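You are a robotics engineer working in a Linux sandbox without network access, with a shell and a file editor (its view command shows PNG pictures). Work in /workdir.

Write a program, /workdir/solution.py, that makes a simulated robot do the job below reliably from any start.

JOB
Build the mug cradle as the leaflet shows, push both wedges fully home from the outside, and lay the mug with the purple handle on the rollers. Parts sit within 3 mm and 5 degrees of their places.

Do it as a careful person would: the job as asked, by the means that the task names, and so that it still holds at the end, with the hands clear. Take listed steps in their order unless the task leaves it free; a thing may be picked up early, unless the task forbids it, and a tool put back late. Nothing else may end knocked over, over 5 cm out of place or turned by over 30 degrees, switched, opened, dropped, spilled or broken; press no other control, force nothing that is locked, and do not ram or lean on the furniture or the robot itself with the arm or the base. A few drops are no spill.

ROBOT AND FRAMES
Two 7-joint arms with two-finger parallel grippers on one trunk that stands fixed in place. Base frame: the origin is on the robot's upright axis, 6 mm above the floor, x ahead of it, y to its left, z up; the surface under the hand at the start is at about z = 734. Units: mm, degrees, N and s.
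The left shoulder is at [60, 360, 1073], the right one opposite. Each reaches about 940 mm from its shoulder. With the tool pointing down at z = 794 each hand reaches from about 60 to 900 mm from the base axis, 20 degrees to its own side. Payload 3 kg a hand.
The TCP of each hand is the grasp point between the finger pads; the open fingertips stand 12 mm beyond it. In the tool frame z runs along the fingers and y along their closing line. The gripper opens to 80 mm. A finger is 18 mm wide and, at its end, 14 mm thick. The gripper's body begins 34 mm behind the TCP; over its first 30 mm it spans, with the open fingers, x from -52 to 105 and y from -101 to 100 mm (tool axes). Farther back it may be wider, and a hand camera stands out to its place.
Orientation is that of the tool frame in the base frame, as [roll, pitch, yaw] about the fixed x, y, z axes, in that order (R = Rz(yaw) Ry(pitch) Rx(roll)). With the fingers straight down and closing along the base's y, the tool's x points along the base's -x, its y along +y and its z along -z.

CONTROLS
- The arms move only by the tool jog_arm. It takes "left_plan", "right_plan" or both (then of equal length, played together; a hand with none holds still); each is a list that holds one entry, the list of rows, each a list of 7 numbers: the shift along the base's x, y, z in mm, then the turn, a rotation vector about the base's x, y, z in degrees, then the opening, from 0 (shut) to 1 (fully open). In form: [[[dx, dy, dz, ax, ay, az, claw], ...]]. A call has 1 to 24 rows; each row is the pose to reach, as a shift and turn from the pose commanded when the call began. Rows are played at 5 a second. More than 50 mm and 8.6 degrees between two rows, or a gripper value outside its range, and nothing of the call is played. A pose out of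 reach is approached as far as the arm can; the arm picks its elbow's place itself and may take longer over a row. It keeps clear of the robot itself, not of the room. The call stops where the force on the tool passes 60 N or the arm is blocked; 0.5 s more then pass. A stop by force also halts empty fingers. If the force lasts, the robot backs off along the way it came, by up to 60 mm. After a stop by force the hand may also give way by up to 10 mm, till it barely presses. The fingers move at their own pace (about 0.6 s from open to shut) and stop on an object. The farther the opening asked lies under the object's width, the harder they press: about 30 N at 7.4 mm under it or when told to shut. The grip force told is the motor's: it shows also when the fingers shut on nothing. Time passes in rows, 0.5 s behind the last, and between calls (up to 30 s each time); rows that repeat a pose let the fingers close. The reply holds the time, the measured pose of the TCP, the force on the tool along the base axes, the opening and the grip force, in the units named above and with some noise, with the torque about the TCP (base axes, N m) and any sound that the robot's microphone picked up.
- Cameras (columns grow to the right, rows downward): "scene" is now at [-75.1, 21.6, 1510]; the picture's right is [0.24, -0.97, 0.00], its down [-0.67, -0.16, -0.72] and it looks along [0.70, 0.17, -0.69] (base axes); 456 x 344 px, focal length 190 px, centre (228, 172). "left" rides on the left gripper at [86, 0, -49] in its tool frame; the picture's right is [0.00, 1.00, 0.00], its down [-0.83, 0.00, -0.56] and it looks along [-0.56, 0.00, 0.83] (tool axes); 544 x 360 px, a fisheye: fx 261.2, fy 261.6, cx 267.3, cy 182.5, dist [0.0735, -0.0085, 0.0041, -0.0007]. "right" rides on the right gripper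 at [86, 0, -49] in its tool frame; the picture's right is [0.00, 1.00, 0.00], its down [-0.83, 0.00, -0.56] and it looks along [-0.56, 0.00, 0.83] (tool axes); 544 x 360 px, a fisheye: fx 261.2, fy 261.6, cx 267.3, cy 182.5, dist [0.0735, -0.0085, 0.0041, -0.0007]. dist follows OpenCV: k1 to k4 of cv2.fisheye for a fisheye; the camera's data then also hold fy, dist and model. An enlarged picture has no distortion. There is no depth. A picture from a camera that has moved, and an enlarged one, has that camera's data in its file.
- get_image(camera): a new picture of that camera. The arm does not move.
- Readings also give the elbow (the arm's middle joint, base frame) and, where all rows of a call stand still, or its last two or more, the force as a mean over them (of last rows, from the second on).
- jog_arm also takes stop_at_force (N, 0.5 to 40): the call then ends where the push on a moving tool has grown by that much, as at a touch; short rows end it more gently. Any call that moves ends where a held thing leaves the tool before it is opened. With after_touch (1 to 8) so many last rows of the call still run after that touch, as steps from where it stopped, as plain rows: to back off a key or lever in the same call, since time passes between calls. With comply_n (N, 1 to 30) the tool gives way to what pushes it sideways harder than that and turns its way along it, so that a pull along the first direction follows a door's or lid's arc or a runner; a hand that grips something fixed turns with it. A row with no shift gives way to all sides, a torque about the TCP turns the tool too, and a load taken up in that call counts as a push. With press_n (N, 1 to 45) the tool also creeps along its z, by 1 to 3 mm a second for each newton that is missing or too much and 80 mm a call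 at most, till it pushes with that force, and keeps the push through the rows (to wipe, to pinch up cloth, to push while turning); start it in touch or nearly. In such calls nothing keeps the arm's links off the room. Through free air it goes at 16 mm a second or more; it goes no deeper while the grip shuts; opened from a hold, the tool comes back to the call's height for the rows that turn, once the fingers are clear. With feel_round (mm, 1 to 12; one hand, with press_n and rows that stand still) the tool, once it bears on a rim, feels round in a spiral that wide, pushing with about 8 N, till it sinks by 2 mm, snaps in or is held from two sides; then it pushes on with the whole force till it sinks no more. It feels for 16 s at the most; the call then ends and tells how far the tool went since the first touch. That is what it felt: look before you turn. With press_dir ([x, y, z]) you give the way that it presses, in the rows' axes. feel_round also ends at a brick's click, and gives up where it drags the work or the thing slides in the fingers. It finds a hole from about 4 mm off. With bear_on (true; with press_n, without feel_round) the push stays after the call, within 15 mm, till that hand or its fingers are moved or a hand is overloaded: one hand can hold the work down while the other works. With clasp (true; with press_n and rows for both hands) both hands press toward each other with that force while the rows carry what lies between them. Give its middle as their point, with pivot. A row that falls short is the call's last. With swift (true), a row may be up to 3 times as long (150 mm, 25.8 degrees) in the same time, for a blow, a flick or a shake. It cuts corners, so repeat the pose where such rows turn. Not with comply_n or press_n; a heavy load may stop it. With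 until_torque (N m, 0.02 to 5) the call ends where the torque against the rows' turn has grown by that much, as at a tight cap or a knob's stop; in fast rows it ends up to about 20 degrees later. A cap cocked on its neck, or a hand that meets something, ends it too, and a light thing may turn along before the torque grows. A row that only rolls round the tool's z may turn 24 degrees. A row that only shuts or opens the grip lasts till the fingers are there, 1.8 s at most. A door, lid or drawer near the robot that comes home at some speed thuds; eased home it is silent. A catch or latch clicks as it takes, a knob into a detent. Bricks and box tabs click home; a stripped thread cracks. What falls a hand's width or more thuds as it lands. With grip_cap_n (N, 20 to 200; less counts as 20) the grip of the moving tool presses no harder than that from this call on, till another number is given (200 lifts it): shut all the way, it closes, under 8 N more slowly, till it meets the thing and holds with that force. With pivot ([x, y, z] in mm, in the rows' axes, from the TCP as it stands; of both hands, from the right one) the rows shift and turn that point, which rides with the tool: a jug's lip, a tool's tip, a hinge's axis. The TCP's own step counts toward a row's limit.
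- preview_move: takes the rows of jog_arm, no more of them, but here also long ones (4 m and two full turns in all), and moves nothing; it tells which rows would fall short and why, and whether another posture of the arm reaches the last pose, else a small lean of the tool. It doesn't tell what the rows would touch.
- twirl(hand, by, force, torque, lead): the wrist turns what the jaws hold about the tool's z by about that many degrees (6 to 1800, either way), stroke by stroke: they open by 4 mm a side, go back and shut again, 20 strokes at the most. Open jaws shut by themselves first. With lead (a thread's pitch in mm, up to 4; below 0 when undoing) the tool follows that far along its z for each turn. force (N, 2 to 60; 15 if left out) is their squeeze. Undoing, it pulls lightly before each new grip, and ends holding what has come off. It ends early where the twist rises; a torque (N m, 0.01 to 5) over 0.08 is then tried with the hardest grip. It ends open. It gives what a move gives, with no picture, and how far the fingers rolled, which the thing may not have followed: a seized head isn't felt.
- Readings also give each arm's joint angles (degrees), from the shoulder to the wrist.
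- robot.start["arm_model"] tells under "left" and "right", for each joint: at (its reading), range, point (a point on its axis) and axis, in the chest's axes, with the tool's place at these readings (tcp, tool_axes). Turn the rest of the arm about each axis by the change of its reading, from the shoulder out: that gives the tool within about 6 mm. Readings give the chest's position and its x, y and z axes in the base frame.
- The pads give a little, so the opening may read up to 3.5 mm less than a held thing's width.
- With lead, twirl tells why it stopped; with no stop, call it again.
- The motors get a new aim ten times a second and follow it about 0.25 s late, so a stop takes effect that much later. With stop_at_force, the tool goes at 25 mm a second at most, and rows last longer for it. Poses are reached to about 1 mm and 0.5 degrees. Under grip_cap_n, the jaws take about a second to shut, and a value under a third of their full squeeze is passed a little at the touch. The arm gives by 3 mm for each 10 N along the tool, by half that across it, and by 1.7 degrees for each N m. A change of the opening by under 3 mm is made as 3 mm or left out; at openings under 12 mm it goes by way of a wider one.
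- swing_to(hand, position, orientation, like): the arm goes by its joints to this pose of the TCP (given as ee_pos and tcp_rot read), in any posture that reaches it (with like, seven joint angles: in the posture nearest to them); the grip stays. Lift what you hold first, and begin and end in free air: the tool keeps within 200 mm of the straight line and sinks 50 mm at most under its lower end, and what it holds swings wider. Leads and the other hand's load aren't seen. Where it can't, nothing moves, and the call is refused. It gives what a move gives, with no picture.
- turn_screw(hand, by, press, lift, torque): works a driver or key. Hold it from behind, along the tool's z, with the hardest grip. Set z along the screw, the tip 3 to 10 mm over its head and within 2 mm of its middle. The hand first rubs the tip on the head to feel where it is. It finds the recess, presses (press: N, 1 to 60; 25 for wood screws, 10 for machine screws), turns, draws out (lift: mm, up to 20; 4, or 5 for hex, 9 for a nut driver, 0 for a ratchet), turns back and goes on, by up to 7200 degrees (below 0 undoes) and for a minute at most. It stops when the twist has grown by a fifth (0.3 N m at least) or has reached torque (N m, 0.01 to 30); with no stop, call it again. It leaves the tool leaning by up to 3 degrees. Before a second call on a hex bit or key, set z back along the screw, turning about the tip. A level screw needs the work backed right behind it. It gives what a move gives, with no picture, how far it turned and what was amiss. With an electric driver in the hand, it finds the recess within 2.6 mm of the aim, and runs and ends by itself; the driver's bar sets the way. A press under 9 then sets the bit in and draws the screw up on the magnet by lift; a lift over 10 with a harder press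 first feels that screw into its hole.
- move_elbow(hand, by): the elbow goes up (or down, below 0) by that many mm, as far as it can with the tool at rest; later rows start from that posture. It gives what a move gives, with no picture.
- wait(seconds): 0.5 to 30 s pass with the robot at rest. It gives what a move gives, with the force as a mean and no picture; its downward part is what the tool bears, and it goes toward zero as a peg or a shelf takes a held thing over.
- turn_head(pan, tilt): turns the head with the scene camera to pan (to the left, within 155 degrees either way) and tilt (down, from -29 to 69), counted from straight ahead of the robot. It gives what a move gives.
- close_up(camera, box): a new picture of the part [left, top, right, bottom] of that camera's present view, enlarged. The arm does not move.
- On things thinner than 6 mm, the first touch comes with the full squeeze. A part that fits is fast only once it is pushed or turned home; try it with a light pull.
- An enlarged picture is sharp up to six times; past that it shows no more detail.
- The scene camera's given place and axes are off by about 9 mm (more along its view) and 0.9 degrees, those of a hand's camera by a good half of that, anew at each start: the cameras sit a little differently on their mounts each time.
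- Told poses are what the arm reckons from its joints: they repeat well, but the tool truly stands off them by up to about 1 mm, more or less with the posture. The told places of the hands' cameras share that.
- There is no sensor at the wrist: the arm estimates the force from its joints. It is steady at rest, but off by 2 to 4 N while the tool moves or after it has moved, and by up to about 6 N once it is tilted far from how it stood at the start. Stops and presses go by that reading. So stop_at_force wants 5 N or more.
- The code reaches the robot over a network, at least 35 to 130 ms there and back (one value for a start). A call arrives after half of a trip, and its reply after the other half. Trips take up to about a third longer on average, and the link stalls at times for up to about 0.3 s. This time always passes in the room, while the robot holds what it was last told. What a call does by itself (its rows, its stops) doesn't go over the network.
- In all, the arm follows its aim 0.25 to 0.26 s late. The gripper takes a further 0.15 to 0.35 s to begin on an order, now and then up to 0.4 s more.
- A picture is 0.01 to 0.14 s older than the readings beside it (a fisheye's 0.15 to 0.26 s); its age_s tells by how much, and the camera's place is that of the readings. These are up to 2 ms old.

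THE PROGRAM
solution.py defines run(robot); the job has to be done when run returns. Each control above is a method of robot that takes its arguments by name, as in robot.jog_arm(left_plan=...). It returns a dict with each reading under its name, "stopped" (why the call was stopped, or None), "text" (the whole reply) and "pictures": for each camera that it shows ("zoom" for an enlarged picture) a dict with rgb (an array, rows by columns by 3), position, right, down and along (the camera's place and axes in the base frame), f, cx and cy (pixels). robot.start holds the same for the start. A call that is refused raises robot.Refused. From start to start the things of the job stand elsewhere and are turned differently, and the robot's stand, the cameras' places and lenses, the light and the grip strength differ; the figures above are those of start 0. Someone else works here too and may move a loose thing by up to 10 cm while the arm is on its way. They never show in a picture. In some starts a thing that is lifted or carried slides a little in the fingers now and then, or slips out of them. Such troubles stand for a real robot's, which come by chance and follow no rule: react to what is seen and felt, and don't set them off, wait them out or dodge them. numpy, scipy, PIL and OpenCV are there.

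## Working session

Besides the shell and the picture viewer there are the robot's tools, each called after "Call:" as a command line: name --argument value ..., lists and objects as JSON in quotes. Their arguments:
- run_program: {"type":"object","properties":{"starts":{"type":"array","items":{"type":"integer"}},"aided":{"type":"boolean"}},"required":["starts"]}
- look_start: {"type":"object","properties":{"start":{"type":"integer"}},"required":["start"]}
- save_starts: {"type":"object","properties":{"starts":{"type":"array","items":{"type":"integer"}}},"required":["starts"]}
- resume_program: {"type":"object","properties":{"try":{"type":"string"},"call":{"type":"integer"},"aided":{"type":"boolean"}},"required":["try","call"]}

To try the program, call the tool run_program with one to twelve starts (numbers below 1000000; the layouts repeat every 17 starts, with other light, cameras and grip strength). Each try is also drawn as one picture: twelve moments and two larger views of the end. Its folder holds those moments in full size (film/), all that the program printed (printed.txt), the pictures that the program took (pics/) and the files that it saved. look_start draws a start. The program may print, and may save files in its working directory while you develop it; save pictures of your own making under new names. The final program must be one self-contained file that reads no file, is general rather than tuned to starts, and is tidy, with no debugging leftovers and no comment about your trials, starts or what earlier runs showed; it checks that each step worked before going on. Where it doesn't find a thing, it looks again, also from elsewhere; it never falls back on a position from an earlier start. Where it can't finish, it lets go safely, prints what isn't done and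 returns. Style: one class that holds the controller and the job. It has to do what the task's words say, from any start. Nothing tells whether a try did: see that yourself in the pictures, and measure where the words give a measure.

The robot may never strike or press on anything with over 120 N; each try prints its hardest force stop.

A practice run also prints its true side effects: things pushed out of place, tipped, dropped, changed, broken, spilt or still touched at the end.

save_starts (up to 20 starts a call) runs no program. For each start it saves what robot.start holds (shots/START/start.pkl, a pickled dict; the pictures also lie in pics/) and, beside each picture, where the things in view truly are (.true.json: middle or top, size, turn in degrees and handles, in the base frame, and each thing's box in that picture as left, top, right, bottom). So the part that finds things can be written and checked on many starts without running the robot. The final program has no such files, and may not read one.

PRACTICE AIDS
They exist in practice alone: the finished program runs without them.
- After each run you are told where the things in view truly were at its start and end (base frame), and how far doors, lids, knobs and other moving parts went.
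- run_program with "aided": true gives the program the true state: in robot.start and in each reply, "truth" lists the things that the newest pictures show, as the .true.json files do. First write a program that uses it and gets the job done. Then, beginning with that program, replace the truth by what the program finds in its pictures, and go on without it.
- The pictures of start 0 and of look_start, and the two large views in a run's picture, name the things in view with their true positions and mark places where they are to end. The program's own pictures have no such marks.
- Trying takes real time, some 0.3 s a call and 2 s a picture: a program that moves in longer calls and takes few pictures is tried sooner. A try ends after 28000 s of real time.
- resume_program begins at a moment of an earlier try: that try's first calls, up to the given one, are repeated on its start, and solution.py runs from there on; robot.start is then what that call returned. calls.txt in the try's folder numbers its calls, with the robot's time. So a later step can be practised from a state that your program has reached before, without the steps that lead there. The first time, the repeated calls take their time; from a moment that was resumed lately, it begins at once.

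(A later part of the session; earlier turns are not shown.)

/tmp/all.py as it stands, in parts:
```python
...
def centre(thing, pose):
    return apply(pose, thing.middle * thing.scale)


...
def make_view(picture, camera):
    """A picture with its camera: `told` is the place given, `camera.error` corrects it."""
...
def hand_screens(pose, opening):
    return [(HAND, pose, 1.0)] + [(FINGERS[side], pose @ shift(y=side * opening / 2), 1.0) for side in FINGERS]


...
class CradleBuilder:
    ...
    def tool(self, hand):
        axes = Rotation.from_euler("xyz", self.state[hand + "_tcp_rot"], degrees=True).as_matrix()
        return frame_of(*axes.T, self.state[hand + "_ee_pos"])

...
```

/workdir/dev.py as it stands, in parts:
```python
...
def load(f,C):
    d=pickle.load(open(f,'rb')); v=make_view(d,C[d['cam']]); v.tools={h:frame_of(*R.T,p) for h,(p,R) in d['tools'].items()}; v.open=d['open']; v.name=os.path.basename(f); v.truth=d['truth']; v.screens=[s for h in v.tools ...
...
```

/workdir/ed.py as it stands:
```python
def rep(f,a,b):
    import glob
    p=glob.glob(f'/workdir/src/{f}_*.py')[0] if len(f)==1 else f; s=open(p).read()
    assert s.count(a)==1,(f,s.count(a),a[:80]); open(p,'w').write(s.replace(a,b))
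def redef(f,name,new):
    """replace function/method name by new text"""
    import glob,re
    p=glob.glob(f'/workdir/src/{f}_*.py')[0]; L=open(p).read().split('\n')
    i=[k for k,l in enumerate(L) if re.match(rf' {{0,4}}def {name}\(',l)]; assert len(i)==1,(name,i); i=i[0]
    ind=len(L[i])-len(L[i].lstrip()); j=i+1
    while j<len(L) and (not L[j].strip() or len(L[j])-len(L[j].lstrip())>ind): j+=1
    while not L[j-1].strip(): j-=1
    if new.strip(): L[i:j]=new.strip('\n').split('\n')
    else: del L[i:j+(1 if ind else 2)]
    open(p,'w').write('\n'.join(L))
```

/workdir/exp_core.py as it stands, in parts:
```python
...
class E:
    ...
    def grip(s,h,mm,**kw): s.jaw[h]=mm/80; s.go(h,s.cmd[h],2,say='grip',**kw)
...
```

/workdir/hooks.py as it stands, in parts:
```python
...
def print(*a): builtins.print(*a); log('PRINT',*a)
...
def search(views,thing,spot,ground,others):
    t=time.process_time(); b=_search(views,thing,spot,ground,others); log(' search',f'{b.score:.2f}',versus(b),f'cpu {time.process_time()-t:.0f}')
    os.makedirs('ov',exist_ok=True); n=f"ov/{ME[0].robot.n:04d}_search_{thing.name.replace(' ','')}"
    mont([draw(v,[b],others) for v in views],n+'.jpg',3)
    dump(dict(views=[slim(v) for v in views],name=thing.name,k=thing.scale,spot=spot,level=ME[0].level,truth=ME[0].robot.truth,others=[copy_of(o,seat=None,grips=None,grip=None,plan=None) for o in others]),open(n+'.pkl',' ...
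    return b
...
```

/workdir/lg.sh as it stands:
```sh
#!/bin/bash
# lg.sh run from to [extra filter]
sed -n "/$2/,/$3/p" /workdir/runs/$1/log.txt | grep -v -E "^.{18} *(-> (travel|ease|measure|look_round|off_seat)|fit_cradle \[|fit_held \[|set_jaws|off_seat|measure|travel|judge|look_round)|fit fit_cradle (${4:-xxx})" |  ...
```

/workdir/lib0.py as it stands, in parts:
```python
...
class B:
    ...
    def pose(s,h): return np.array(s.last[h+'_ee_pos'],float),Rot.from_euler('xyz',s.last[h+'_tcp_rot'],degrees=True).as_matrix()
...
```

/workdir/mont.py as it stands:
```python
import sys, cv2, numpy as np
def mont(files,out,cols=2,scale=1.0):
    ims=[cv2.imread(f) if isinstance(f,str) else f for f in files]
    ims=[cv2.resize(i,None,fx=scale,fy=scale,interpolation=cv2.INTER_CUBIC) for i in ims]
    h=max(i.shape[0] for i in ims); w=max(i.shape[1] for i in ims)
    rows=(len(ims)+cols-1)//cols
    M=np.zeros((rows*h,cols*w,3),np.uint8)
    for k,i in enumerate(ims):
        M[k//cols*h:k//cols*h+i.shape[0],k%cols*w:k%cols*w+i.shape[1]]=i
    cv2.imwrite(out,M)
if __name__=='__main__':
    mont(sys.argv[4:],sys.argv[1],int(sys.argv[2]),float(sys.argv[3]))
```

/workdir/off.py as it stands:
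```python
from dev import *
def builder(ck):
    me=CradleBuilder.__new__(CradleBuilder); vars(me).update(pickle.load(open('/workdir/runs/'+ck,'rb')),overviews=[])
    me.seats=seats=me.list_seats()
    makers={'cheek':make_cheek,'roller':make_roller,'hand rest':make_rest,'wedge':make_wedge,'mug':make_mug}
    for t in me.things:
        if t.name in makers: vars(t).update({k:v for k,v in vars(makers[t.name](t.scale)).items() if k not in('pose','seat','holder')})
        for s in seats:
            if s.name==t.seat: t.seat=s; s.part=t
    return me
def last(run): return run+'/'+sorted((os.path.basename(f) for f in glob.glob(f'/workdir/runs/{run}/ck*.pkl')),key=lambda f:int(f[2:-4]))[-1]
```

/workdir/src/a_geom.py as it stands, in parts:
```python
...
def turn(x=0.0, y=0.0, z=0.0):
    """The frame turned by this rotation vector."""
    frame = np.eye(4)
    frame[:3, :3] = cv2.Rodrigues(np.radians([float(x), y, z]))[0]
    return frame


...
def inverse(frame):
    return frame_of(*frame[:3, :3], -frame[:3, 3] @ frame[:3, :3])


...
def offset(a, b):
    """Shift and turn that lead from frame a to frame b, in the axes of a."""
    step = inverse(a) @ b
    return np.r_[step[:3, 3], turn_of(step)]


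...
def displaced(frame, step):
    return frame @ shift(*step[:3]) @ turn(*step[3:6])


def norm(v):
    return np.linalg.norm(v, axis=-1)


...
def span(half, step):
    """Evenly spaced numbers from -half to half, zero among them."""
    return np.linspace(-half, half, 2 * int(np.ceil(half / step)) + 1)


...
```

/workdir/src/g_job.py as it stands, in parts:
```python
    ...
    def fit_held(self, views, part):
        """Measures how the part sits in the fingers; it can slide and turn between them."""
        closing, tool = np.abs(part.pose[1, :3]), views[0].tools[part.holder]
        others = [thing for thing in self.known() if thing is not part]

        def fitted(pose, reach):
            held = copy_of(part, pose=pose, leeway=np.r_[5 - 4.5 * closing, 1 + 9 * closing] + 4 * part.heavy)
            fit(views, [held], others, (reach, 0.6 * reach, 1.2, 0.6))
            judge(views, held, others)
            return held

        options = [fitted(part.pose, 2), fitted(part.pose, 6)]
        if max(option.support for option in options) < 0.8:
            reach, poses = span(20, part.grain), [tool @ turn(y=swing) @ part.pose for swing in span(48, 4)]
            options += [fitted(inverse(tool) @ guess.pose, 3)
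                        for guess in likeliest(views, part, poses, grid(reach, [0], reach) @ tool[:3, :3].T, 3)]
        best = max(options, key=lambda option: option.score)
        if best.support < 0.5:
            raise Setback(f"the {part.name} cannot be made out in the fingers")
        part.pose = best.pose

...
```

View /tmp/m.jpg

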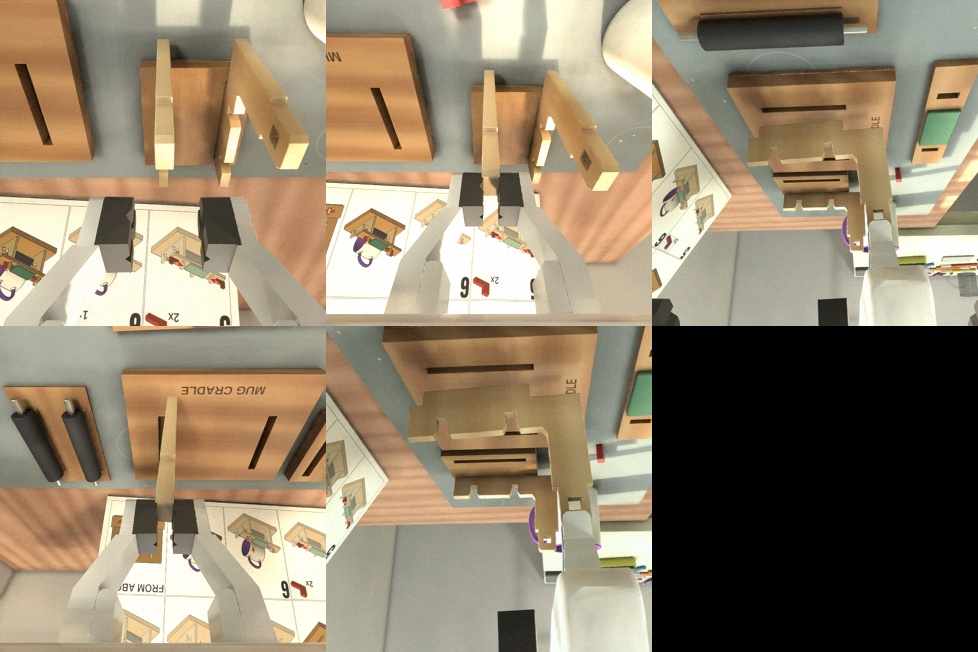

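```bash
cd /workdir && cat src/c_vis.py
```

```text
# ---------------------------------------------------------------- pictures

def make_view(picture, camera):
    """A picture with its camera: `told` is the place given, `camera.error` corrects it."""
    axes = np.column_stack([picture[key] for key in ("right", "down", "along")])
    told = frame_of(*Rotation.from_matrix(axes).as_matrix().T, picture["position"])
    rgb = cv2.GaussianBlur(np.asarray(picture["rgb"], np.float32), (0, 0), 0.8)
    contrast = rgb @ np.float32([[0.3, 0.8, 0.4], [0.5, -0.8, 0.4], [0.2, 0, -0.8]])
    return SimpleNamespace(
        camera=camera, told=told, rgb=rgb, contrast=contrast, size=np.array(rgb.shape[1::-1]),
        focal=np.array([picture["f"], picture.get("fy", picture["f"])]),
        centre=np.array([picture["cx"], picture["cy"]]) - 0.5, bend=picture.get("dist"),
        error=np.zeros(6), tools={}, screens=[], explained=np.zeros((0, 2)), charts={})


def eye(view):
    return displaced(view.told, view.camera.error + view.error)


def project(view, points):
    local = apply(inverse(eye(view)), points)
    if view.bend is None:
        return local[..., :2] / np.maximum(local[..., 2:], 1.0) * view.focal + view.centre
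    theta = np.arctan2(norm(local[..., :2]), local[..., 2])
    radius = theta * np.polyval([*view.bend[::-1], 1.0], theta ** 2)
    return unit(local[..., :2]) * radius[..., None] * view.focal + view.centre


def within(view, pixels, border=3):
    return ((pixels > border) & (pixels < view.size - 1 - border)).all(-1)


def read_at(image, pixels):
    """The image at pixels of the shape (rows, columns, 2)."""
    parts = [cv2.remap(image, np.float32(pixels[i:i + 30000]), None, cv2.INTER_LINEAR,
                       borderMode=cv2.BORDER_REPLICATE) for i in range(0, len(pixels), 30000)]
    return np.concatenate(parts)


def place_in(view, thing):
    """Where a thing was when the picture was taken; a held thing's pose counts from its tool."""
    return view.tools[thing.holder] @ thing.pose if thing.holder else thing.pose


def screens_for(view, thing, others):
    return [(o.shape, place_in(view, o), o.scale) for o in others if o is not thing] + view.screens


def hidden(origin, points, screens):
    """Which points lie behind any of the screens (shape, pose, scale), seen from origin."""
    behind = np.zeros(len(points), bool)
    for shape, pose, scale in screens:
        start = apply(inverse(pose), origin) / scale
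        lines = apply(inverse(pose), points) / scale - start
        corners = shape.triangles - start
        with np.errstate(divide="ignore", invalid="ignore"):
            spans = np.array([corners.min((0, 1)), corners.max((0, 1))])[:, None] / lines
        near = np.flatnonzero(~behind & (spans.min(0).max(1) < np.minimum(spans.max(0).min(1), 1)))
        front = (corners[:, 0] * shape.facing).sum(1) < 0
        corners, count = corners[front], shape.count[front]
        solid = np.abs(np.linalg.det(corners)) > 1e-3
        if len(near) and solid.any():
            parts = np.float32(np.linalg.inv(corners[solid]).transpose(0, 2, 1)) @ np.float32(lines[near].T)
            hit = (parts.min(1) >= 0) & (parts.sum(1) > 1 + 0.8 / norm(lines[near]))
            behind[near] = count[solid] @ hit > 0
    return behind


def outline(view, shape, pose, scale, screens, spacing=6.0):
    """Points on the visible edges of a shape (in its own frame), with their normals in the picture,
    whether each lies on the shape's rim (its normal then points off the shape) and its colour."""
    origin = eye(view)[:3, 3]
    start, end, first, second = shape.edges.transpose(1, 0, 2)
    toward = unit(apply(inverse(pose), origin) / scale - (start + end) / 2)
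    faces = np.array([(toward * first).sum(1), (toward * second).sum(1)])
    rim = (faces[0] > 0) != (faces[1] > 0)
    keep = np.flatnonzero(rim | ((faces.min(0) > 0.08) & ((first * second).sum(1) < 0.6)))
    ends = project(view, apply(pose, shape.edges[keep, :2] * scale))
    lengths = np.minimum(norm(ends[:, 1] - ends[:, 0]), 1200.0) + 1e-9
    marks = np.arange(spacing / 2, lengths.sum(), spacing)
    which = np.searchsorted(np.cumsum(lengths), marks)
    share = ((np.cumsum(lengths)[which] - marks) / lengths[which])[:, None]
    which = keep[which]
    points = start[which] * share + end[which] * (1 - share)
    world = apply(pose, points * scale)
    seen = within(view, project(view, world)) & ((world - origin) @ eye(view)[:3, 2] > 20)
    seen[seen] = ~hidden(origin, world[seen], [(shape, pose, scale), *screens])
    which, points, world = which[seen], points[seen], world[seen]
    pixels = project(view, world)
    along = unit(project(view, world + unit(end - start)[which] @ pose[:3, :3].T * 0.2) - pixels)
    off = project(view, world + (first + second)[which] @ pose[:3, :3].T * 0.2) - pixels
    normals = along[:, ::-1] * [1, -1]
    normals *= np.where((normals * off).sum(1) < 0, -1, 1)[:, None]
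    return points, normals, rim[which], shape.colours[which]


def edges_near(view, pixels, normals, reach):
    """The strongest edges along each normal: how far off they lie, and their strengths."""
    steps = np.arange(-reach - 2, reach + 3)
    lines = pixels[:, None] + normals[:, None] * steps[:, None]
    beside = (normals[:, ::-1] * [1, -1])[:, None]
    profile = sum(read_at(view.contrast, lines + beside * k) for k in (-2, 0, 2)) / 3
    slope = norm(profile[:, 2:] - profile[:, :-2]) / 2
    before, middle, after = slope[:, :-2], slope[:, 1:-1], slope[:, 2:]
    strength = np.where((middle > before) & (middle >= after) & (middle > 2.0), middle, 0)
    where = steps[2:-2] + 0.5 * (after - before) / np.maximum(2 * middle - before - after, 1e-6)
    best = np.argsort(-strength, axis=1)[:, :4]
    return np.take_along_axis(where, best, 1), np.take_along_axis(strength, best, 1)


def match_edges(view, thing, others, reach):
    """Pairs a thing's outline with the edges of a picture up to `reach` mm from it."""
    pose = place_in(view, thing)
    points, normals, rim, _ = outline(view, thing.shape, pose, thing.scale, screens_for(view, thing, others))
    if len(points) < 5:
        return None
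    world = apply(pose, points * thing.scale)
    pixels = project(view, world)
    grain = np.median(apply(inverse(eye(view)), world)[:, 2]) / view.focal[0]
    where, strength = edges_near(view, pixels, normals, int(np.clip(reach / grain, 3, 60)))
    return SimpleNamespace(view=view, thing=thing, points=points, normals=normals, rim=rim, pixels=pixels,
                           where=where, strength=strength, grain=grain, width=max(reach / grain / 2, 1.2))


def misfit(match):
    """For each outline point: pixels to its likeliest edge, the trust in that, and the point itself."""
    world = apply(place_in(match.view, match.thing), match.points * match.thing.scale)
    gaps = match.where - ((project(match.view, world) - match.pixels) * match.normals).sum(1)[:, None]
    trust = match.strength / (match.strength + 8.0) / (1 + (gaps / match.width) ** 2) ** 2
    pick = np.arange(len(gaps)), trust.argmax(1)
    return gaps[pick], trust[pick], world


def fit(views, things, others=(), reaches=(5, 3, 1.5, 0.8, 0.5), calibrate=False, rescale=False):
    """Moves the things until their outlines lie on the edges in the views.

    Each thing is held to its anchor, or else to its pose, by its `leeway` (mm and degrees). The cameras'
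    mounting errors and the lying things' scale can be fitted along. Sets each thing's `support`,
    the share of its rim that lies on an edge, and `evidence`, the number of such points.
    """
    cameras = list({id(v.camera): v.camera for v in views}.values()) if calibrate else []
    blocks = {id(item): slice(6 * i, 6 * i + 6) for i, item in enumerate([*things, *views, *cameras])}
    firmness = np.concatenate([*(t.leeway for t in things), *(v.camera.shake for v in views),
                               *(c.leeway for c in cameras), [0.05 if rescale else 1e-7]]) ** -2.0
    anchors, size = [t.pose if t.anchor is None else t.anchor for t in things], len(firmness)
    everything = list({id(t): t for t in [*things, *others]}.values())
    for view in views:
        view.error = np.zeros(6)
    for reach in reaches:
        matches = [m for v in views for t in things if (m := match_edges(v, t, everything, reach))]
        for _ in range(4):
            drift = np.concatenate([*(offset(a, t.pose) for a, t in zip(anchors, things)),
                                    *(item.error for item in [*views, *cameras]), [0]])
            matrix, pull = np.diag(firmness), -firmness * drift
            for m in matches:
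                gaps, trust, world = misfit(m)
                pixels = project(m.view, world)
                slope = np.column_stack([((project(m.view, world + 0.01 * axis) - pixels) * m.normals).sum(1)
                                         for axis in (X, Y, Z)]) * 100
                rows = np.zeros((len(gaps), size))
                for item, frame, sign in ((m.thing, place_in(m.view, m.thing), 1), (m.view, eye(m.view), -1),
                                          (m.view.camera, eye(m.view), -1)):
                    if id(item) in blocks:
                        twist = np.radians(np.cross(world - frame[:3, 3], slope))
                        rows[:, blocks[id(item)]] = sign * np.c_[slope @ frame[:3, :3], twist @ frame[:3, :3]]
                if not m.thing.holder:
                    rows[:, -1] = ((world - m.thing.pose[:3, 3]) * slope).sum(1)
                weighted = rows.T * trust / (1.0 + 0.25 * m.width ** 2)
                matrix += weighted @ rows
                pull += weighted @ gaps
            step = np.linalg.solve(matrix, pull)
            for thing in things:
                thing.pose = displaced(thing.pose, step[blocks[id(thing)]])
                thing.scale *= 1 if thing.holder else 1 + step[-1]
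            for item in [*views, *cameras]:
                item.error = item.error + step[blocks[id(item)]]
    for thing in things:
        hits = [np.zeros(0, bool)]
        for m in matches:
            if m.thing is thing:
                gaps, trust, _ = misfit(m)
                hits.append(((np.abs(gaps) < max(1.3, 0.45 / m.grain)) & (trust > 0.02))[m.rim])
        thing.evidence = int(np.concatenate(hits).sum())
        thing.support = thing.evidence / max(len(np.concatenate(hits)), 1)


def on_edges(view, thing, shifts):
    """How much of a thing's outline lies on edges of the picture after each shift, whatever their colours."""
    pose = place_in(view, thing)
    points, normals, _, _ = outline(view, thing.shape, pose, thing.scale, [])
    pixels = project(view, apply(pose, points * thing.scale) + shifts[:, None])
    blurred = cv2.GaussianBlur(view.contrast, (0, 0), 2)
    slope = norm(read_at(blurred, pixels + 3 * normals) - read_at(blurred, pixels - 3 * normals))
    return (slope / (slope + 10)).mean(1)


def ramp(values, zero, one):
    return np.clip((values - zero) / (one - zero), 0, 1)


def likeness(rgb):
    """How much each pixel looks like WOOD (or glare on it), RED, GREEN, PURPLE, BLACK and WHITE."""
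    red, blue = (np.log((rgb[..., channel] + 4) / (rgb[..., 1] + 4)) for channel in (0, 2))
    light = rgb.max(-1) / np.float32(np.percentile(rgb[::3, ::3].max(-1), 85) + 1)
    grey = ramp(np.hypot(red, blue), 0.55, 0.35)
    is_red = ramp(red - 0.7 * np.abs(blue), 0.25, 0.42)
    is_wood = ramp(0.6 * red - blue, 0.1, 0.3) * ramp(red, -0.2, -0.08) * (1 - is_red)
    glare = ramp(rgb[..., 0], 238, 250) * cv2.dilate(is_wood, np.ones((5, 5)))
    return [np.maximum(is_wood, glare), is_red,
            ramp(red + blue, -0.3, -0.45) * ramp(red, -0.1, -0.2), ramp(blue, 0.25, 0.5) * ramp(red, -0.05, 0.12),
            ramp(light, 0.56, 0.3) * grey, ramp(light, 0.35, 0.55) * grey]


def rim_charts(view, shrink, colours):
    """By colour and by direction of the normal: how much each pixel looks like the rim of a thing.
    Wood is often seen against other wood, so only its edge tells it from what lies behind."""
    rgb, contrast = (cv2.resize(image, None, fx=shrink, fy=shrink, interpolation=cv2.INTER_AREA)
                     for image in (view.rgb, view.contrast))
    looks = likeness(rgb)
    across, down = (cv2.Sobel(contrast, -1, dx, 1 - dx, scale=1 / 8) for dx in (1, 0))
    pixels = np.indices(rgb.shape[1::-1], np.float32).T.copy()
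    charts = np.full((len(looks), 16, rgb.shape[0] + 2, rgb.shape[1] + 2), 0.25, np.float32)
    for k, (x, y) in enumerate(np.float32(circle(16))):
        slope = norm(across * x + down * y)
        edge = cv2.GaussianBlur(np.maximum(slope - norm(down * x - across * y), 0) / (slope + 3), (3, 3), 0)
        for colour in colours:
            inner, outer = (read_at(looks[colour], pixels + np.array([x, y]) * step) for step in (-1.3, 1.3))
            stands_out = edge if colour == WOOD else 1 - outer
            charts[colour, k, 1:-1, 1:-1] = inner * (0.1 + 0.55 * edge + 0.35 * stands_out)
    columns, rows = np.int32((view.explained[:, None] + 0.5) * shrink + 1 + circle(4) * 0.7).reshape(-1, 2).T
    charts[:, :, rows, columns] = np.minimum(charts[:, :, rows, columns], 0.3)
    return charts


def explain(view, things):
    """Marks the outlines of known things, so that a search does not take them for something else."""
    for thing in things:
        pose = place_in(view, thing)
        points = outline(view, thing.shape, pose, thing.scale, screens_for(view, thing, things), 3.0)[0]
        view.explained = np.concatenate([view.explained, project(view, apply(pose, points * thing.scale))])


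def agreement(view, thing, poses, shifts, grain, screens=()):
    """How well (0 to 1) the picture, seen at `grain` mm, shows the thing in each pose after each shift."""
    middle = centre(thing, poses[0])
    pixel = norm(middle - eye(view)[:3, 3]) / view.focal[0]
    shrink = min(1.0, 1.25 ** round(np.log(pixel / grain) / np.log(1.25)))
    key = shrink, frozenset(thing.shape.colours)
    if key not in view.charts:
        view.charts[key] = rim_charts(view, *key)
    charts = view.charts[key]
    probes = np.array([0 * X, X, Y, Z]) * 20
    blend = np.float32([1 - shifts.sum(1) / 20, *shifts.T / 20])
    places = np.float32((project(view, middle + shifts).T[:, None] + 0.5) * shrink + 1).copy()
    height, width = charts.shape[2:]
    last = np.float32([width - 1, height - 1])[:, None, None]
    scores = np.full((len(poses), len(shifts)), 0.25, np.float32)
    for score, pose in zip(scores, poses):
        points, normals, rim, colours = outline(view, thing.shape, pose, thing.scale, screens, thing.radius / 8 / pixel)
        if rim.sum() >= 8:
            world = apply(pose, points[rim] * thing.scale)
            around = (project(view, world + probes[:, None]) - project(view, middle + probes)[:, None]) * shrink
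            column, row = np.int32(np.clip(np.float32(around.T) @ blend + places, 0, last))
            chart = colours[rim] * 16 + np.int32(np.round(heading(normals[rim].T) / 22.5)) % 16
            score[:] = charts.take((np.int32(chart[:, None]) * height + row) * width + column).mean(0)
    return scores


def patches(views, thing, ground, others, count):
    """Places where the views show a patch of the thing's colour and about its size, apart from the others."""
    xs, ys = (np.arange(*limits, 4.0) for limits in WORK_AREA)
    points = grid(xs, ys, [thing.colour_height])
    points[:, 2] += height_at(ground.fine, points)
    amount, weight = np.zeros(len(points)), np.full(len(points), 0.3)
    for view in views:
        pixels = project(view, points)
        seen = within(view, pixels) & ~hidden(eye(view)[:3, 3], points, view.screens)
        looks = likeness(view.rgb)[thing.colour]
        for other in others:
            if thing.colour in other.shape.colours:
                rim = cv2.convexHull(np.int32(project(view, world_cloud(other, place_in(view, other)))))
                cv2.polylines(cv2.fillConvexPoly(looks, rim, 0), [rim], True, 0, 4)
        amount += read_at(looks, pixels[:, None])[:, 0] * seen
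        weight += seen
    chart = (amount / weight).reshape(len(xs), len(ys))
    near, far = (cv2.GaussianBlur(chart, (0, 0), thing.radius * share / 4).ravel() for share in (0.25, 0.8))
    bare = points[:, 2] < points[:, 2].min() + 1
    off_board = cv2.distanceTransform(np.uint8(bare).reshape(chart.shape), cv2.DIST_L2, 3).ravel() * 4
    amount, found = (near - 0.7 * far) / (1 + (off_board / 80) ** 2), []
    least = max(0.25 * amount.max(), 0.01)
    while len(found) < count and amount.max() > least:
        found.append(points[amount.argmax()])
        amount[norm(points[:, :2] - found[-1][:2]) < thing.spread + 12] = 0
    return found


def guesses(views, thing, spot, levels, count):
    """Copies of the thing in its likeliest poses round a spot, resting on any of the levels."""
    reach = span(thing.spread, thing.grain)
    poses = [shift(*spot[:2], levels[0]) @ turn(z=yaw) @ rest
             for rest in (resting(thing, stance) for stance in thing.stances) for yaw in thing.yaws]
    return likeliest(views, thing, poses, grid(reach, reach, np.subtract(levels, levels[0])), count)


def likeliest(views, thing, poses, shifts, count):
    scores = np.mean([agreement(view, thing, poses, shifts, thing.grain) for view in views], 0)
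    return [copy_of(thing, pose=shift(*shifts[scores[i].argmax()]) @ poses[i], score=scores[i].max())
            for i in np.argsort(-scores.max(1))[:count]]


def tilted_guess(views, guess):
    """The likeliest of the tilts and depths that would make a guess look much the same in the first view."""
    middle, aside = centre(guess, guess.pose), span(guess.grain, guess.grain)
    poses = [shift(*middle) @ turn(*tilt) @ shift(*-middle) @ guess.pose
             for tilt in grid(span(30, 10), span(30, 10), span(5, 5))]
    depths = np.outer(np.arange(-4, 13) * guess.grain, unit(eye(views[0])[:3, 3] - middle))
    return likeliest(views, guess, poses, (depths[:, None] + grid(aside, aside, [0])).reshape(-1, 3), 1)[0]


def share_in_sight(views, thing, others):
    counts = [[len(outline(view, thing.shape, thing.pose, thing.scale, screens, 12.0)[0])
               for screens in (screens_for(view, thing, others), [])] for view in views]
    shown, whole = np.sum(counts, 0)
    return shown / max(whole, 1)


def search(views, thing, spot, ground, others):
    """A copy of the thing in the pose round a spot that the views bear out best. The first is from above."""
    def best_of(options):
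        for guess in options:
            fit(views, [guess], others, (2 * thing.grain, 3, 1.5, 0.8, 0.5))
            judge(views, guess, others)
            guess.score *= min(1, 2 * share_in_sight(views, guess, others))
            if any(norm(centre(guess, guess.pose) - twin) < 8 for twin in twins):
                guess.score = guess.support = 0
        return max(options, key=lambda guess: guess.score)

    twins = [centre(other, other.pose) for other in others if other.name == thing.name and not other.holder]
    for view in views:
        explain(view, [other for other in others if thing.colour in other.shape.colours])
    around = height_at(ground.fine, spot + grid(*[span(thing.radius + thing.spread / 2, 3)] * 2, [0]))
    levels = [level + lift for level, count in zip(*np.unique(np.round(around), return_counts=True))
              if count > len(around) / 12 for lift in (0, 5)]
    ranked = guesses(views, thing, spot, levels, 40)
    best = best_of(ranked[:8])
    if best.support < 0.85 or best.score < thing.least_score:
        best = best_of([best, *(tilted_guess(views, g) for g in guesses(views[:1], thing, spot, levels[::2], 6))])
    if best.support < 0.75 or best.score < thing.least_score:
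        best = best_of([best, *ranked[8:], *guesses(views, thing, centre(best, best.pose), levels, 8)])
    spins = [best.pose @ turn(z=spin) for spin in thing.spins]
    return best_of([best, *likeliest(views, thing, spins, np.zeros((1, 3)), 2)])


def judge(views, thing, others):
    """Sets the thing's `score`: how well its edges and its colour bear out its pose."""
    looks = [agreement(view, thing, [place_in(view, thing)], np.zeros((1, 3)), thing.grain / 2,
                       screens_for(view, thing, others)).item() for view in views]
    thing.score = (thing.support + np.mean(looks)) / 2
```

```bash
cd /workdir && python3 - <<'E'
import re,glob,numpy as np
n=0
for f in sorted(glob.glob('runs/0[23]*_start*/log.txt')):
    if int(f[5:8])<24: continue
    L=open(f).read().split('\n'); part=None; op=[]
    for l in L:
        m=re.search(r' take (\w+) ([a-z ]+) ns',l)
        if m: hand,part=m.groups(); op=[]
        m=re.search(r'play (\w+) .*open ([\d.]+)',l)
        if m and part and m.group(1)==hand: op.append(float(m.group(2)))
        if 'held FAILED' in l and part!='wedge': print(f[5:-8],l[:4],l.split('held')[1],op[3:6],op[-1:])
        m=re.search(r' held (\d) err \[(.*?)\].* d \[(.*?)\]',l)
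        if m:
            n+=1; e,d=(np.array(m.group(i).split(),float) for i in (2,3))
            if (np.linalg.norm(e)>6 and np.linalg.norm(e)<45) or np.linalg.norm(d)>12: print(f[5:-8],l[:4],part,m.group(1),'err',e,'d',d,op[3:6],op[-1:])
print(n)
E
```

```text
031_start6  349 mug 1 err [-1.4 36.6 -0.1] d [-1.   0.  -0.2  0.6  0.5 -0.9] [19.0, 5.1, 5.1] [5.1]
031_start8  332 mug 1 err [ 30.2 -28.8  -0. ] d [ 0.1 -1.   0.1 -0.3  0.3  1.1] [19.2, 5.2, 5.2] [5.2]
032_start102   76 cheek 1 err [-1.9  0.   1.4] d [ -2.2  -0.2 -20.3  -0.   -0.6   1. ] [8.8, 8.1] [8.1]
032_start102  102 cheek 1 err [-0.5 -0.1  0.4] d [ -1.   -0.2 -21.    0.2   0.3   0.9] [8.8, 8.1] [8.1]
032_start118  245 cheek 2 err [-0.  -0.3 -0.2] d [ 24.4   0.   25.6   0.1 -18.   -0. ] [8.6, 8.6, 8.6] [8.6]
032_start118  698 cheek 1 err [-0.7 -0.4  0.6] d [-10.9  -0.  -24.5  -0.5   7.3   0.5] [8.6, 8.4] [8.4]
033_start201   78 cheek 1 err [-0.1 -0.7 29.4] d [-0.3  0.  -1.  -0.1  0.3 -0.1] [8.6, 7.4] [7.4]
033_start207   77 cheek 1 err [ 2.1 -0.3 22. ] d [-2.7 -0.  -7.9 -0.   3.5  0.2] [8.5, 7.2] [7.2]
033_start207   83 cheek 2 err [ 1.1 -0.9  2.9] d [  1.6  -0.1 -19.3  -0.   -2.3  -0.3] [8.5, 7.2, 7.2] [7.2]
033_start207  559 mug 1 err [15.7 25.  -0.7] d [-3.6 -2.2 -0.9  0.2  1.2 -8. ] [5.0, 5.0, 4.8] [4.8]
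033_start207  592 mug 2 err [-0.2  0.5 -0.5] d [-19.1  -0.9  -1.4   1.6  16.3   1.3] [26.8, 26.8, 12.2] [12.0]
034_start201   97 cheek 1 err [ 0.4 -0.7 29. ] d [-0.2  0.  -2.  -0.1  0.5  0. ] [8.6, 7.4] [7.4]
034_start205  433 wedge 1 err [-2.8 -0.6 -6.4] d [-2.5 -0.  -3.4  0.1 21.3 -0. ] [7.3, 7.3] [7.3]
034_start205  440 wedge 2 err [ 0.3 -1.3  0.1] d [  1.9  -0.1   4.1  -0.7 -21.8  -0.6] [7.3, 7.3, 7.3] [7.3]
034_start210   76 cheek 1 err [ 1.   0.4 18.5] d [-0.9  0.  -5.2 -0.   0.5 -0.2] [8.7, 8.4] [8.4]
034_start210   82 cheek 2 err [0.2 0.  0.6] d [  0.4  -0.1 -17.1  -0.1  -0.5   0.1] [8.7, 8.4, 8.4] [8.4]
034_start210  120 cheek 2 err [0.6 0.3 1.7] d [  1.2  -0.1 -15.1   0.2  -0.2  -0.3] [8.7, 8.7, 8.7] [8.4]
035_start210  452 mug 1 err [ 0.2 -0.3 -2. ] d [-22.2   0.8  37.5  -0.1  25.6  -0.7] [27.4, 12.5, 12.5] [12.5]
035_start210  484 mug 1 err [-13.9   8.   37.3] d [-5.9 -1.6 53.   1.8 47.4  1.4] [27.4, 12.5, 12.5] [12.5]
036_start300  129 cheek 2 err [-0.5  0.2 -0.3] d [ -0.2  -0.  -18.   -0.   -0.2   0.1] [22.4, 8.4, 8.4] [8.0]
036_start300  374 mug 2 err [ 0.  -0.2  0.6] d [-4.5  7.  -9.6  4.2  8.5 -2.9] [26.6, 11.9, 11.9] [11.9]
036_start304   76 cheek 1 err [ 2.1  0.4 25.7] d [-1.5 -0.  -2.5  0.   2.7  0.2] [8.4, 6.8] [6.8]
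036_start304   82  FAILED cheek 2 [8.4, 6.8, 6.8] [6.8]
036_start304  104 cheek 2 err [ 0.2 -2.4  1.3] d [  6.8   1.5 -15.4   2.6  -7.2  -1.4] [8.4, 6.8, 6.8] [7.0]
1242
```

```bash
cd /workdir && cat dev.py | head -30; cat > th.py <<'E'
# offline test of the look after the lift
from off import *
import re,json,sys
from PIL import Image
def cases(run):
    d=f'runs/{run}'; calls=[l.split() for l in open(d+'/calls.txt') if l[0].isdigit()]
    zs=[int(c[0]) for c in calls if c[3]=='close_up']; ps=sorted(glob.glob(d+'/pics/*_zoom.png'),key=lambda f:int(os.path.basename(f).split('_')[0]))
    if len(zs)!=len(ps): print(run,'mismatch',len(zs),len(ps))
    pic=dict(zip(zs,ps)); L=open(d+'/log.txt').read().split('\n'); cks=sorted(int(os.path.basename(f)[2:-4]) for f in glob.glob(d+'/ck*.pkl'))
    for i,l in enumerate(L):
        m=re.search(r'watch_held ([a-z ]+) \[(\w+)\]',l)
        if m and m.group(1)!='mug':
            h=re.search(r'^ *(\d+).* held 1 err \[(.*?)\].* d \[(.*?)\] from grip \[(.*?)\]',L[i+1]); 
            t=[j for j in range(i-14,i) if re.search(' take '+m.group(2),L[j])]
            if not h or not t: continue
            p=re.search(r'(insert|lay_down) plan\(\w+,(\d+)',L[i+2])
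            if p: gi=int(p.group(2))
            else:
                pl=[re.search(r'-> plan plan\((\w+),(\d+),cost ([\d.]+)',L[j]) for j in range(t[0]-4,t[0])]; pl={int(p.group(2)) for p in pl if p and p.group(1)==m.group(2)}
                if len(pl)!=1: continue
                gi=pl.pop()
            n=int(h.group(1)); op=[float(x) for x in re.findall(r'open ([\d.]+)','\n'.join(L[i-4:i]))]
            if n in pic: yield run,n,m.group(1),m.group(2),gi,np.array(h.group(2).split(),float),np.array(h.group(4).split(),float),op,pic[n],max(c for c in cks if c<n)
def setup(c):
    run,n,name,hand,gi,err,d,op,pic,ck=c
    me=builder(f'{run}/ck{ck}.pkl'); j=json.load(open(pic[:-3]+'json')); j['rgb']=np.array(Image.open(pic))[:,:,:3]
    v=make_view(j,me.cameras[hand]); tool=v.told@inverse(me.cameras[hand].mount); v.tools={hand:tool}; v.screens=hand_screens(tool,op[-1])
    part=min((t for t in me.things if t.name==name and not t.seat),key=lambda t:1e3 if t.pose is None else norm(t.pose[:3,3]-tool[:3,3]))
    part.grip=part.grips[gi]; part.pose=inverse(part.grip.pose); part.holder=hand
    truth=centre(part,tool@displaced(part.pose,d))-err
    return me,v,part,tool,truth
if __name__=='__main__':
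  for run in sys.argv[1:]:
    for c in cases(os.path.basename(run)):
        try: me,v,part,tool,truth=setup(c)
        except Exception as e: continue
        b=part.pose; e0=centre(part,tool@b)-truth; t0=time.time()
        try: me.fit_held([v],part); f=''
        except Setback: f='FAILED'
        e=centre(part,tool@part.pose)-truth
        if norm(e)>5 or norm(e0)>5 or f: print(*c[:3],c[7][-2:],'prior',e0,'old',c[5],'new',e,offset(b,part.pose)[3:],f,round(time.time()-t0,1))
E
python3 th.py runs/03[2-6]_start* 2>&1 | tail -30
```

```text
import glob,pickle,os,sys,time
_t='\n'.join(open(f).read() for f in sorted(glob.glob('/workdir/src/[a-z]_*.py'))); open('/tmp/all.py','w').write(_t); exec(compile(_t,'/tmp/all.py','exec'))
from mont import mont
np.set_printoptions(precision=2,suppress=True,linewidth=160)
def cams(): return {n:SimpleNamespace(name=n,error=np.zeros(6),leeway=np.array([5,5,6,.6,.6,.6])*(2 if n=='scene' else 1),shake=np.array([.3,.3,.3,.03,.03,.03])) for n in('left','right','scene')}
def load(f,C):
    d=pickle.load(open(f,'rb')); v=make_view(d,C[d['cam']]); v.tools={h:frame_of(*R.T,p) for h,(p,R) in d['tools'].items()}; v.open=d['open']; v.name=os.path.basename(f); v.truth=d['truth']; v.screens=[s for h in v.tools for s in hand_screens(v.tools[h],v.open[h])]; return v
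def thing(shape,pose,leeway=(10,10,10,5,5,5),holder=None,scale=1.): return make_thing('x',shape,scale,pose=pose,holder=holder,leeway=np.array(leeway,float))
def draw(v,things,k=2,crop=False):
    im=cv2.resize(v.rgb.clip(0,255).astype(np.uint8)[:,:,::-1],None,fx=k,fy=k,interpolation=cv2.INTER_CUBIC); P=[]
    for t in things:
        m=match_edges(v,t,things,.5)
        if not m: continue
        g,tr,w=misfit(m)
        for p,gg,tt in zip((project(v,w)+.5)*k-.5,g,tr):
            cv2.circle(im,tuple(np.int32(np.round(p*16))),16,(0,255,0) if abs(gg)<1.3 and tt>.02 else (255,0,255),-1,cv2.LINE_AA,4); P.append(p)
    if crop and P:
        a=np.maximum(np.min(P,0)-30,0).astype(int); b=(np.max(P,0)+30).astype(int); im=im[a[1]:b[1],a[0]:b[0]]
    return im if v.camera.name=='scene' else im[::-1,::-1].copy()
035_start210 mismatch 191 75
```

```bash
cd /workdir && sed -i 's/except Exception as e: continue/except Exception as e: print(repr(e)); continue/' th.py && python3 th.py runs/036_start304 2>&1 | tail -3; cat runs/036_start304/pics/094_zoom.json | tr -d ' \n'
```

```text
{"position":[655.0,193.4,931.8],"right":[0.0277,0.9996,0.0038],"down":[0.8282,-0.0251,0.5598],"along":[0.5597,-0.0125,-0.8286],"f":309.0,"cx":269.3,"cy":174.5,"age_s":0.219}
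```

```bash
cd /workdir && grep -n -B16 -A3 "watch_held cheek \[left\]" runs/036_start304/log.txt | head -22 | cut -c1-110; python3 -c "
from PIL import Image; print(Image.open('/workdir/runs/036_start304/pics/094_zoom.png').size)"
```

```text
274-  69  122.2   142      -> off_seat [229.2,0.1] cpu 0.0
275-  69  122.2   142     plan cheek right cheek
276-  69  122.2   142      -> plan plan(left,6,cost 0.4,place <[808.4 245.4 772.3] x-2 z[-0.0, 0.0, 1.0]>) cpu
277-  69  122.2   142     plan cheek right cheek
278-  69  122.2   142      -> plan plan(left,6,cost 0.4,place <[806.5 190.2 772.3] x-2 z[-0.0, 0.0, 1.0]>) cpu
279-  69  122.2   142     take left cheek ns
280-  69  122.2   142      travel left <[740.2 192.6 909.1] x178 z[0.0, -0.0, -1.0]>
281-  70  127.5   145         play left 11 [0.85, -0.17, 0.1] [0.32, 0.27, 0.04] F [0.7, -0.2, -0.7] open 22.7
282-  70  127.5   145       -> travel True cpu 0.0
283-  70  127.5   145      recheck left cheek
284-  71  127.5   145        fit recheck cheek <[806.6 189.6 772. ] x-2 z[0.0, -0.0, 1.0]> sup 1.00/92 |err [ 
285-  72  128.6   146        play left 2 [-0.67, -0.01, -0.01] [0.14, 0.05, -0.31] F [0.4, 1.0, 0.6] open 22.7
286-  73  130.4   147        play left 2 [0.4, 0.06, 0.29] [0.14, 0.05, 0.19] F [0.7, -0.4, 1.1] open 22.7 j [
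287-  73  130.4   147      set_jaws left 0
288-  74  132.0   149         play left 3 [0.28, 0.04, 0.21] [0.1, 0.04, 0.13] F [0.7, -0.3, 1.1] open 8.4 j [
289-  75  133.3   151        play left 4 [-0.2, 0.23, -0.16] [0.07, 0.02, 0.09] F [1.5, -0.1, -0.4] open 6.8 j
290:  75  133.3   151      watch_held cheek [left]
291-  76  133.3   151       fit_held [ns] cheek
292-  76  133.3   151        held 1 err [ 2.1  0.4 25.7] yaw -92.0 tilt 0 d [-1.5 -0.  -2.5  0.   2.7  0.2] fr
293-  76  133.3   151     insert plan(left,6,cost 0.4,place <[806.5 190.2 772.3] x-2 z[-0.0, 0.0, 1.0]>)
--
534- 133  208.7   306      -> find_missing None cpu 50.2
(544, 544)
```

```bash
cd /workdir && sed -i 's/L\[i+2\])/L[i+3])/; s/L\[i+1\]);/L[i+2]);/' th.py && python3 th.py runs/03[2346]_start* 2>&1 | tail -30; W=200 ./lg.sh 036_start304 "mount left cheek" "no longer" | grep -v "^[0-9]* play" | tail -4
```

```text
032_start102 76 cheek [8.8, 8.1] prior [ 0.8   0.54 21.85] old [-1.9  0.   1.4] new [-0.28  0.13  3.73] [-0.02 -3.04  1.02]  0.2
032_start102 102 cheek [8.8, 8.1] prior [ 0.26  0.44 21.33] old [-0.5 -0.1  0.4] new [-1.05 -0.05  0.88] [ 0.16 -0.53  0.83]  0.2
032_start118 698 cheek [8.6, 8.4] prior [ 3.35 -2.99 23.67] old [-0.7 -0.4  0.6] new [-1.74  0.09 -3.77] [-0.4  11.65  0.52]  0.2
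033_start201 78 cheek [8.6, 7.4] prior [-0.04 -0.81 30.32] old [-0.1 -0.7 29.4] new [-3.27 -0.75  6.89] [ 0.03 -0.38 -0.18]  0.2
033_start207 77 cheek [8.5, 7.2] prior [ 2.09 -0.24 29.12] old [ 2.1 -0.3 22. ] new [ 2.49 -0.28 21.8 ] [-0.02  3.87  0.03]  0.1
034_start201 97 cheek [8.6, 7.4] prior [ 0.19 -0.78 30.87] old [ 0.4 -0.7 29. ] new [ 0.27 -0.7  29.27] [-0.13  0.46  0.07]  0.1
034_start210 76 cheek [8.7, 8.4] prior [ 1.49  0.35 23.58] old [ 1.   0.4 18.5] new [-0.07  0.45  1.94] [-0.02 -0.29  0.02]  0.2
036_start304 76 cheek [8.4, 6.8] prior [ 1.5   0.45 27.59] old [ 2.1  0.4 25.7] new [ 2.36  0.42 25.75] [0.   2.88 0.05]  0.1
120 recheck left cheek
121 fit recheck cheek <[808.8 244.9 772.8] x-2 z[0.02, -0.0, 1.0]> sup 0.16/15 |err [23.8 27.3 2.4] yaw -80.0 tilt 12 d [ 0.4 -0.5 0.5 0.1 1.3 0.1] 
121 lose cheek
121 PRINT left cheek: the cheek is no longer where it was
```

```bash
cd /workdir && python3 - <<'E'
from ed import *
rep('g','''        options = [fitted(part.pose, 2), fitted(part.pose, 6)]
        if max(option.support for option in options) < 0.8:
            reach, poses = span(20, part.grain), [tool @ turn(y=swing) @ part.pose for swing in span(48, 4)]
''','''        options = [fitted(part.pose, 2), fitted(part.pose, 6)]
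        if max(option.support for option in options) < THR:
            reach, poses = span(11, 1) * part.grain, [tool @ turn(y=swing) @ part.pose for swing in span(48, 4)]
''')
rep('a','HOVER =','THR=2\nHOVER =')
E
python3 th.py runs/03[2346]_start* 2>&1 | tail -40
```

```text
032_start102 76 cheek [8.8, 8.1] prior [ 0.8   0.54 21.85] old [-1.9  0.   1.4] new [ -4.25  -0.08 -12.74] [0.14 2.09 0.98]  0.2
032_start102 102 cheek [8.8, 8.1] prior [ 0.26  0.44 21.33] old [-0.5 -0.1  0.4] new [ 0.53  0.25 -7.3 ] [ 0.12 -6.55  1.1 ]  0.2
032_start103 220 wedge [7.4, 7.4] prior [ 1.57 -0.39 -0.92] old [-0.7 -0.8  0.5] new [ 6.24  0.7  -4.15] [ 0.01 15.81  0.04]  0.2
032_start118 698 cheek [8.6, 8.4] prior [ 3.35 -2.99 23.67] old [-0.7 -0.4  0.6] new [ 2.33 -2.09 19.19] [-0.55  4.32  0.44]  0.2
033_start201 78 cheek [8.6, 7.4] prior [-0.04 -0.81 30.32] old [-0.1 -0.7 29.4] new [-3.92 -0.77 -0.48] [ 0.07  2.41 -0.22]  0.2
033_start207 77 cheek [8.5, 7.2] prior [ 2.09 -0.24 29.12] old [ 2.1 -0.3 22. ] new [ 0.02 -0.15  3.97] [-0.07  2.03  0.07]  0.2
034_start201 97 cheek [8.6, 7.4] prior [ 0.19 -0.78 30.87] old [ 0.4 -0.7 29. ] new [-0.75 -0.69  2.04] [-0.09 -0.44  0.06]  0.2
034_start201 250 roller [22.2, 22.2] prior [-1.31 -0.78  1.52] old [-0.4 -0.3  0.3] new [-27.43  -5.65   0.54] [ 0.02 -0.85 -0.18]  0.3
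034_start205 318 wedge [7.3, 7.3] prior [ 1.73  0.56 -0.54] old [ 0.7 -0.2  0.3] new [ 5.85  0.91 -6.14] [ 0.14 26.92 -0.07]  0.2
034_start210 76 cheek [8.7, 8.4] prior [ 1.49  0.35 23.58] old [ 1.   0.4 18.5] new [-0.82  0.32 -7.82] [ 0.06 -0.49 -0.16]  0.2
036_start300 276 wedge [11.5, 11.5] prior [-1.07  3.15 -0.21] old [0.2 2.2 0.2] new [ 5.26  1.07 -1.29] [ 5.11  0.17 -2.  ]  0.2
036_start303 362 wedge [7.4, 7.4] prior [ 0.16  0.15 -0.04] old [-0.2  0.1  0.4] new [  8.13  -4.12 -19.43] [-0.46 40.01 -1.15]  0.1
036_start304 76 cheek [8.4, 6.8] prior [ 1.5   0.45 27.59] old [ 2.1  0.4 25.7] new [ 2.36  0.42 25.75] [0.   2.88 0.05]  0.2
```

```bash
cd /workdir && python3 - <<'E'
import re,glob,numpy as np,collections
H=collections.defaultdict(list)
for f in sorted(glob.glob('runs/0[23]*_start*/log.txt')):
    if int(f[5:8])<24: continue
    L=open(f).read().split('\n'); part=None
    for i,l in enumerate(L):
        m=re.search(r' take (\w+) ([a-z ]+) ns',l)
        if m: hand,part=m.groups(); op=None
        if part and re.search(f'set_jaws {hand} 0$',l) and op is None: op=[]; n=l[:4]
        m=re.search(r'play (\w+) .*open ([\d.]+)',l)
        if m and part and op is not None and m.group(1)==hand: op.append(float(m.group(2)))
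        if part and op is not None and ('let_go' in l or 'slipped' in l or 'regrip' in l or 'TEST DROP' in l):
            if len(op)>1:
                H[part].append(round(op[0]-op[1],1))
            if 'slipped' in l or (op and op[0]-min(op)>.45): print(f[5:-8],n,part,op[:9],'SLIP'*('slipped' in l))
            part=None
for k,v in H.items(): print(k,sorted(collections.Counter(v).items()))
E
```

```text
026_start16  133 roller [23.2, 21.7, 21.7, 21.7, 21.7] 
026_start4  293 wedge [7.6, 7.6] SLIP
028_start9   74 cheek [8.6] SLIP
028_start9  114 cheek [8.6, 8.6, 8.6, 8.6, 8.6, 8.6, 8.6, 8.6, 8.2] 
029_start11   75 cheek [8.4, 7.0] SLIP
031_start11  205 hand rest [37.7, 37.7] SLIP
032_start102   73 cheek [8.8, 8.1, 8.1, 8.1, 8.1, 8.1, 8.1] 
032_start102   99 cheek [8.8, 8.1, 8.1, 8.1, 8.1, 8.1, 8.1, 8.1] 
032_start102  313 mug [12.5, 12.5] SLIP
032_start107  228 wedge [12.2, 12.2, 12.2] SLIP
032_start118   73 cheek [8.4, 8.4, 8.4] SLIP
032_start118  546 cheek [8.6, 8.6] SLIP
033_start207   74 cheek [8.5, 7.2, 7.2, 7.2, 7.2, 7.2, 7.2, 7.2, 7.2] 
033_start207  534 mug [4.8] SLIP
034_start210  131 roller [22.4, 22.4] SLIP
036_start210  282 wedge [7.6, 7.6, 7.6] SLIP
036_start301  260 wedge [6.9, 6.9] SLIP
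036_start302  230 hand rest [40.7, 40.7, 40.7] SLIP
036_start302  291 hand rest [40.7, 40.7] SLIP
036_start303  255 hand rest [39.7, 39.7, 39.7] SLIP
036_start304   73 cheek [8.4, 6.8, 6.8, 6.8, 6.8, 6.6, 6.8, 6.8, 7.0] 
hand rest [(0.0, 47), (0.2, 1)]
roller [(0.0, 119), (0.3, 1), (1.5, 1)]
cheek [(0.0, 101), (0.2, 2), (0.3, 1), (0.7, 2), (1.3, 1), (1.4, 1), (1.6, 1)]
wedge [(0.0, 93), (0.3, 1), (0.4, 1)]
mug [(-0.4, 1), (-0.3, 1), (0.0, 59), (0.1, 3), (0.3, 3), (0.4, 1)]
```

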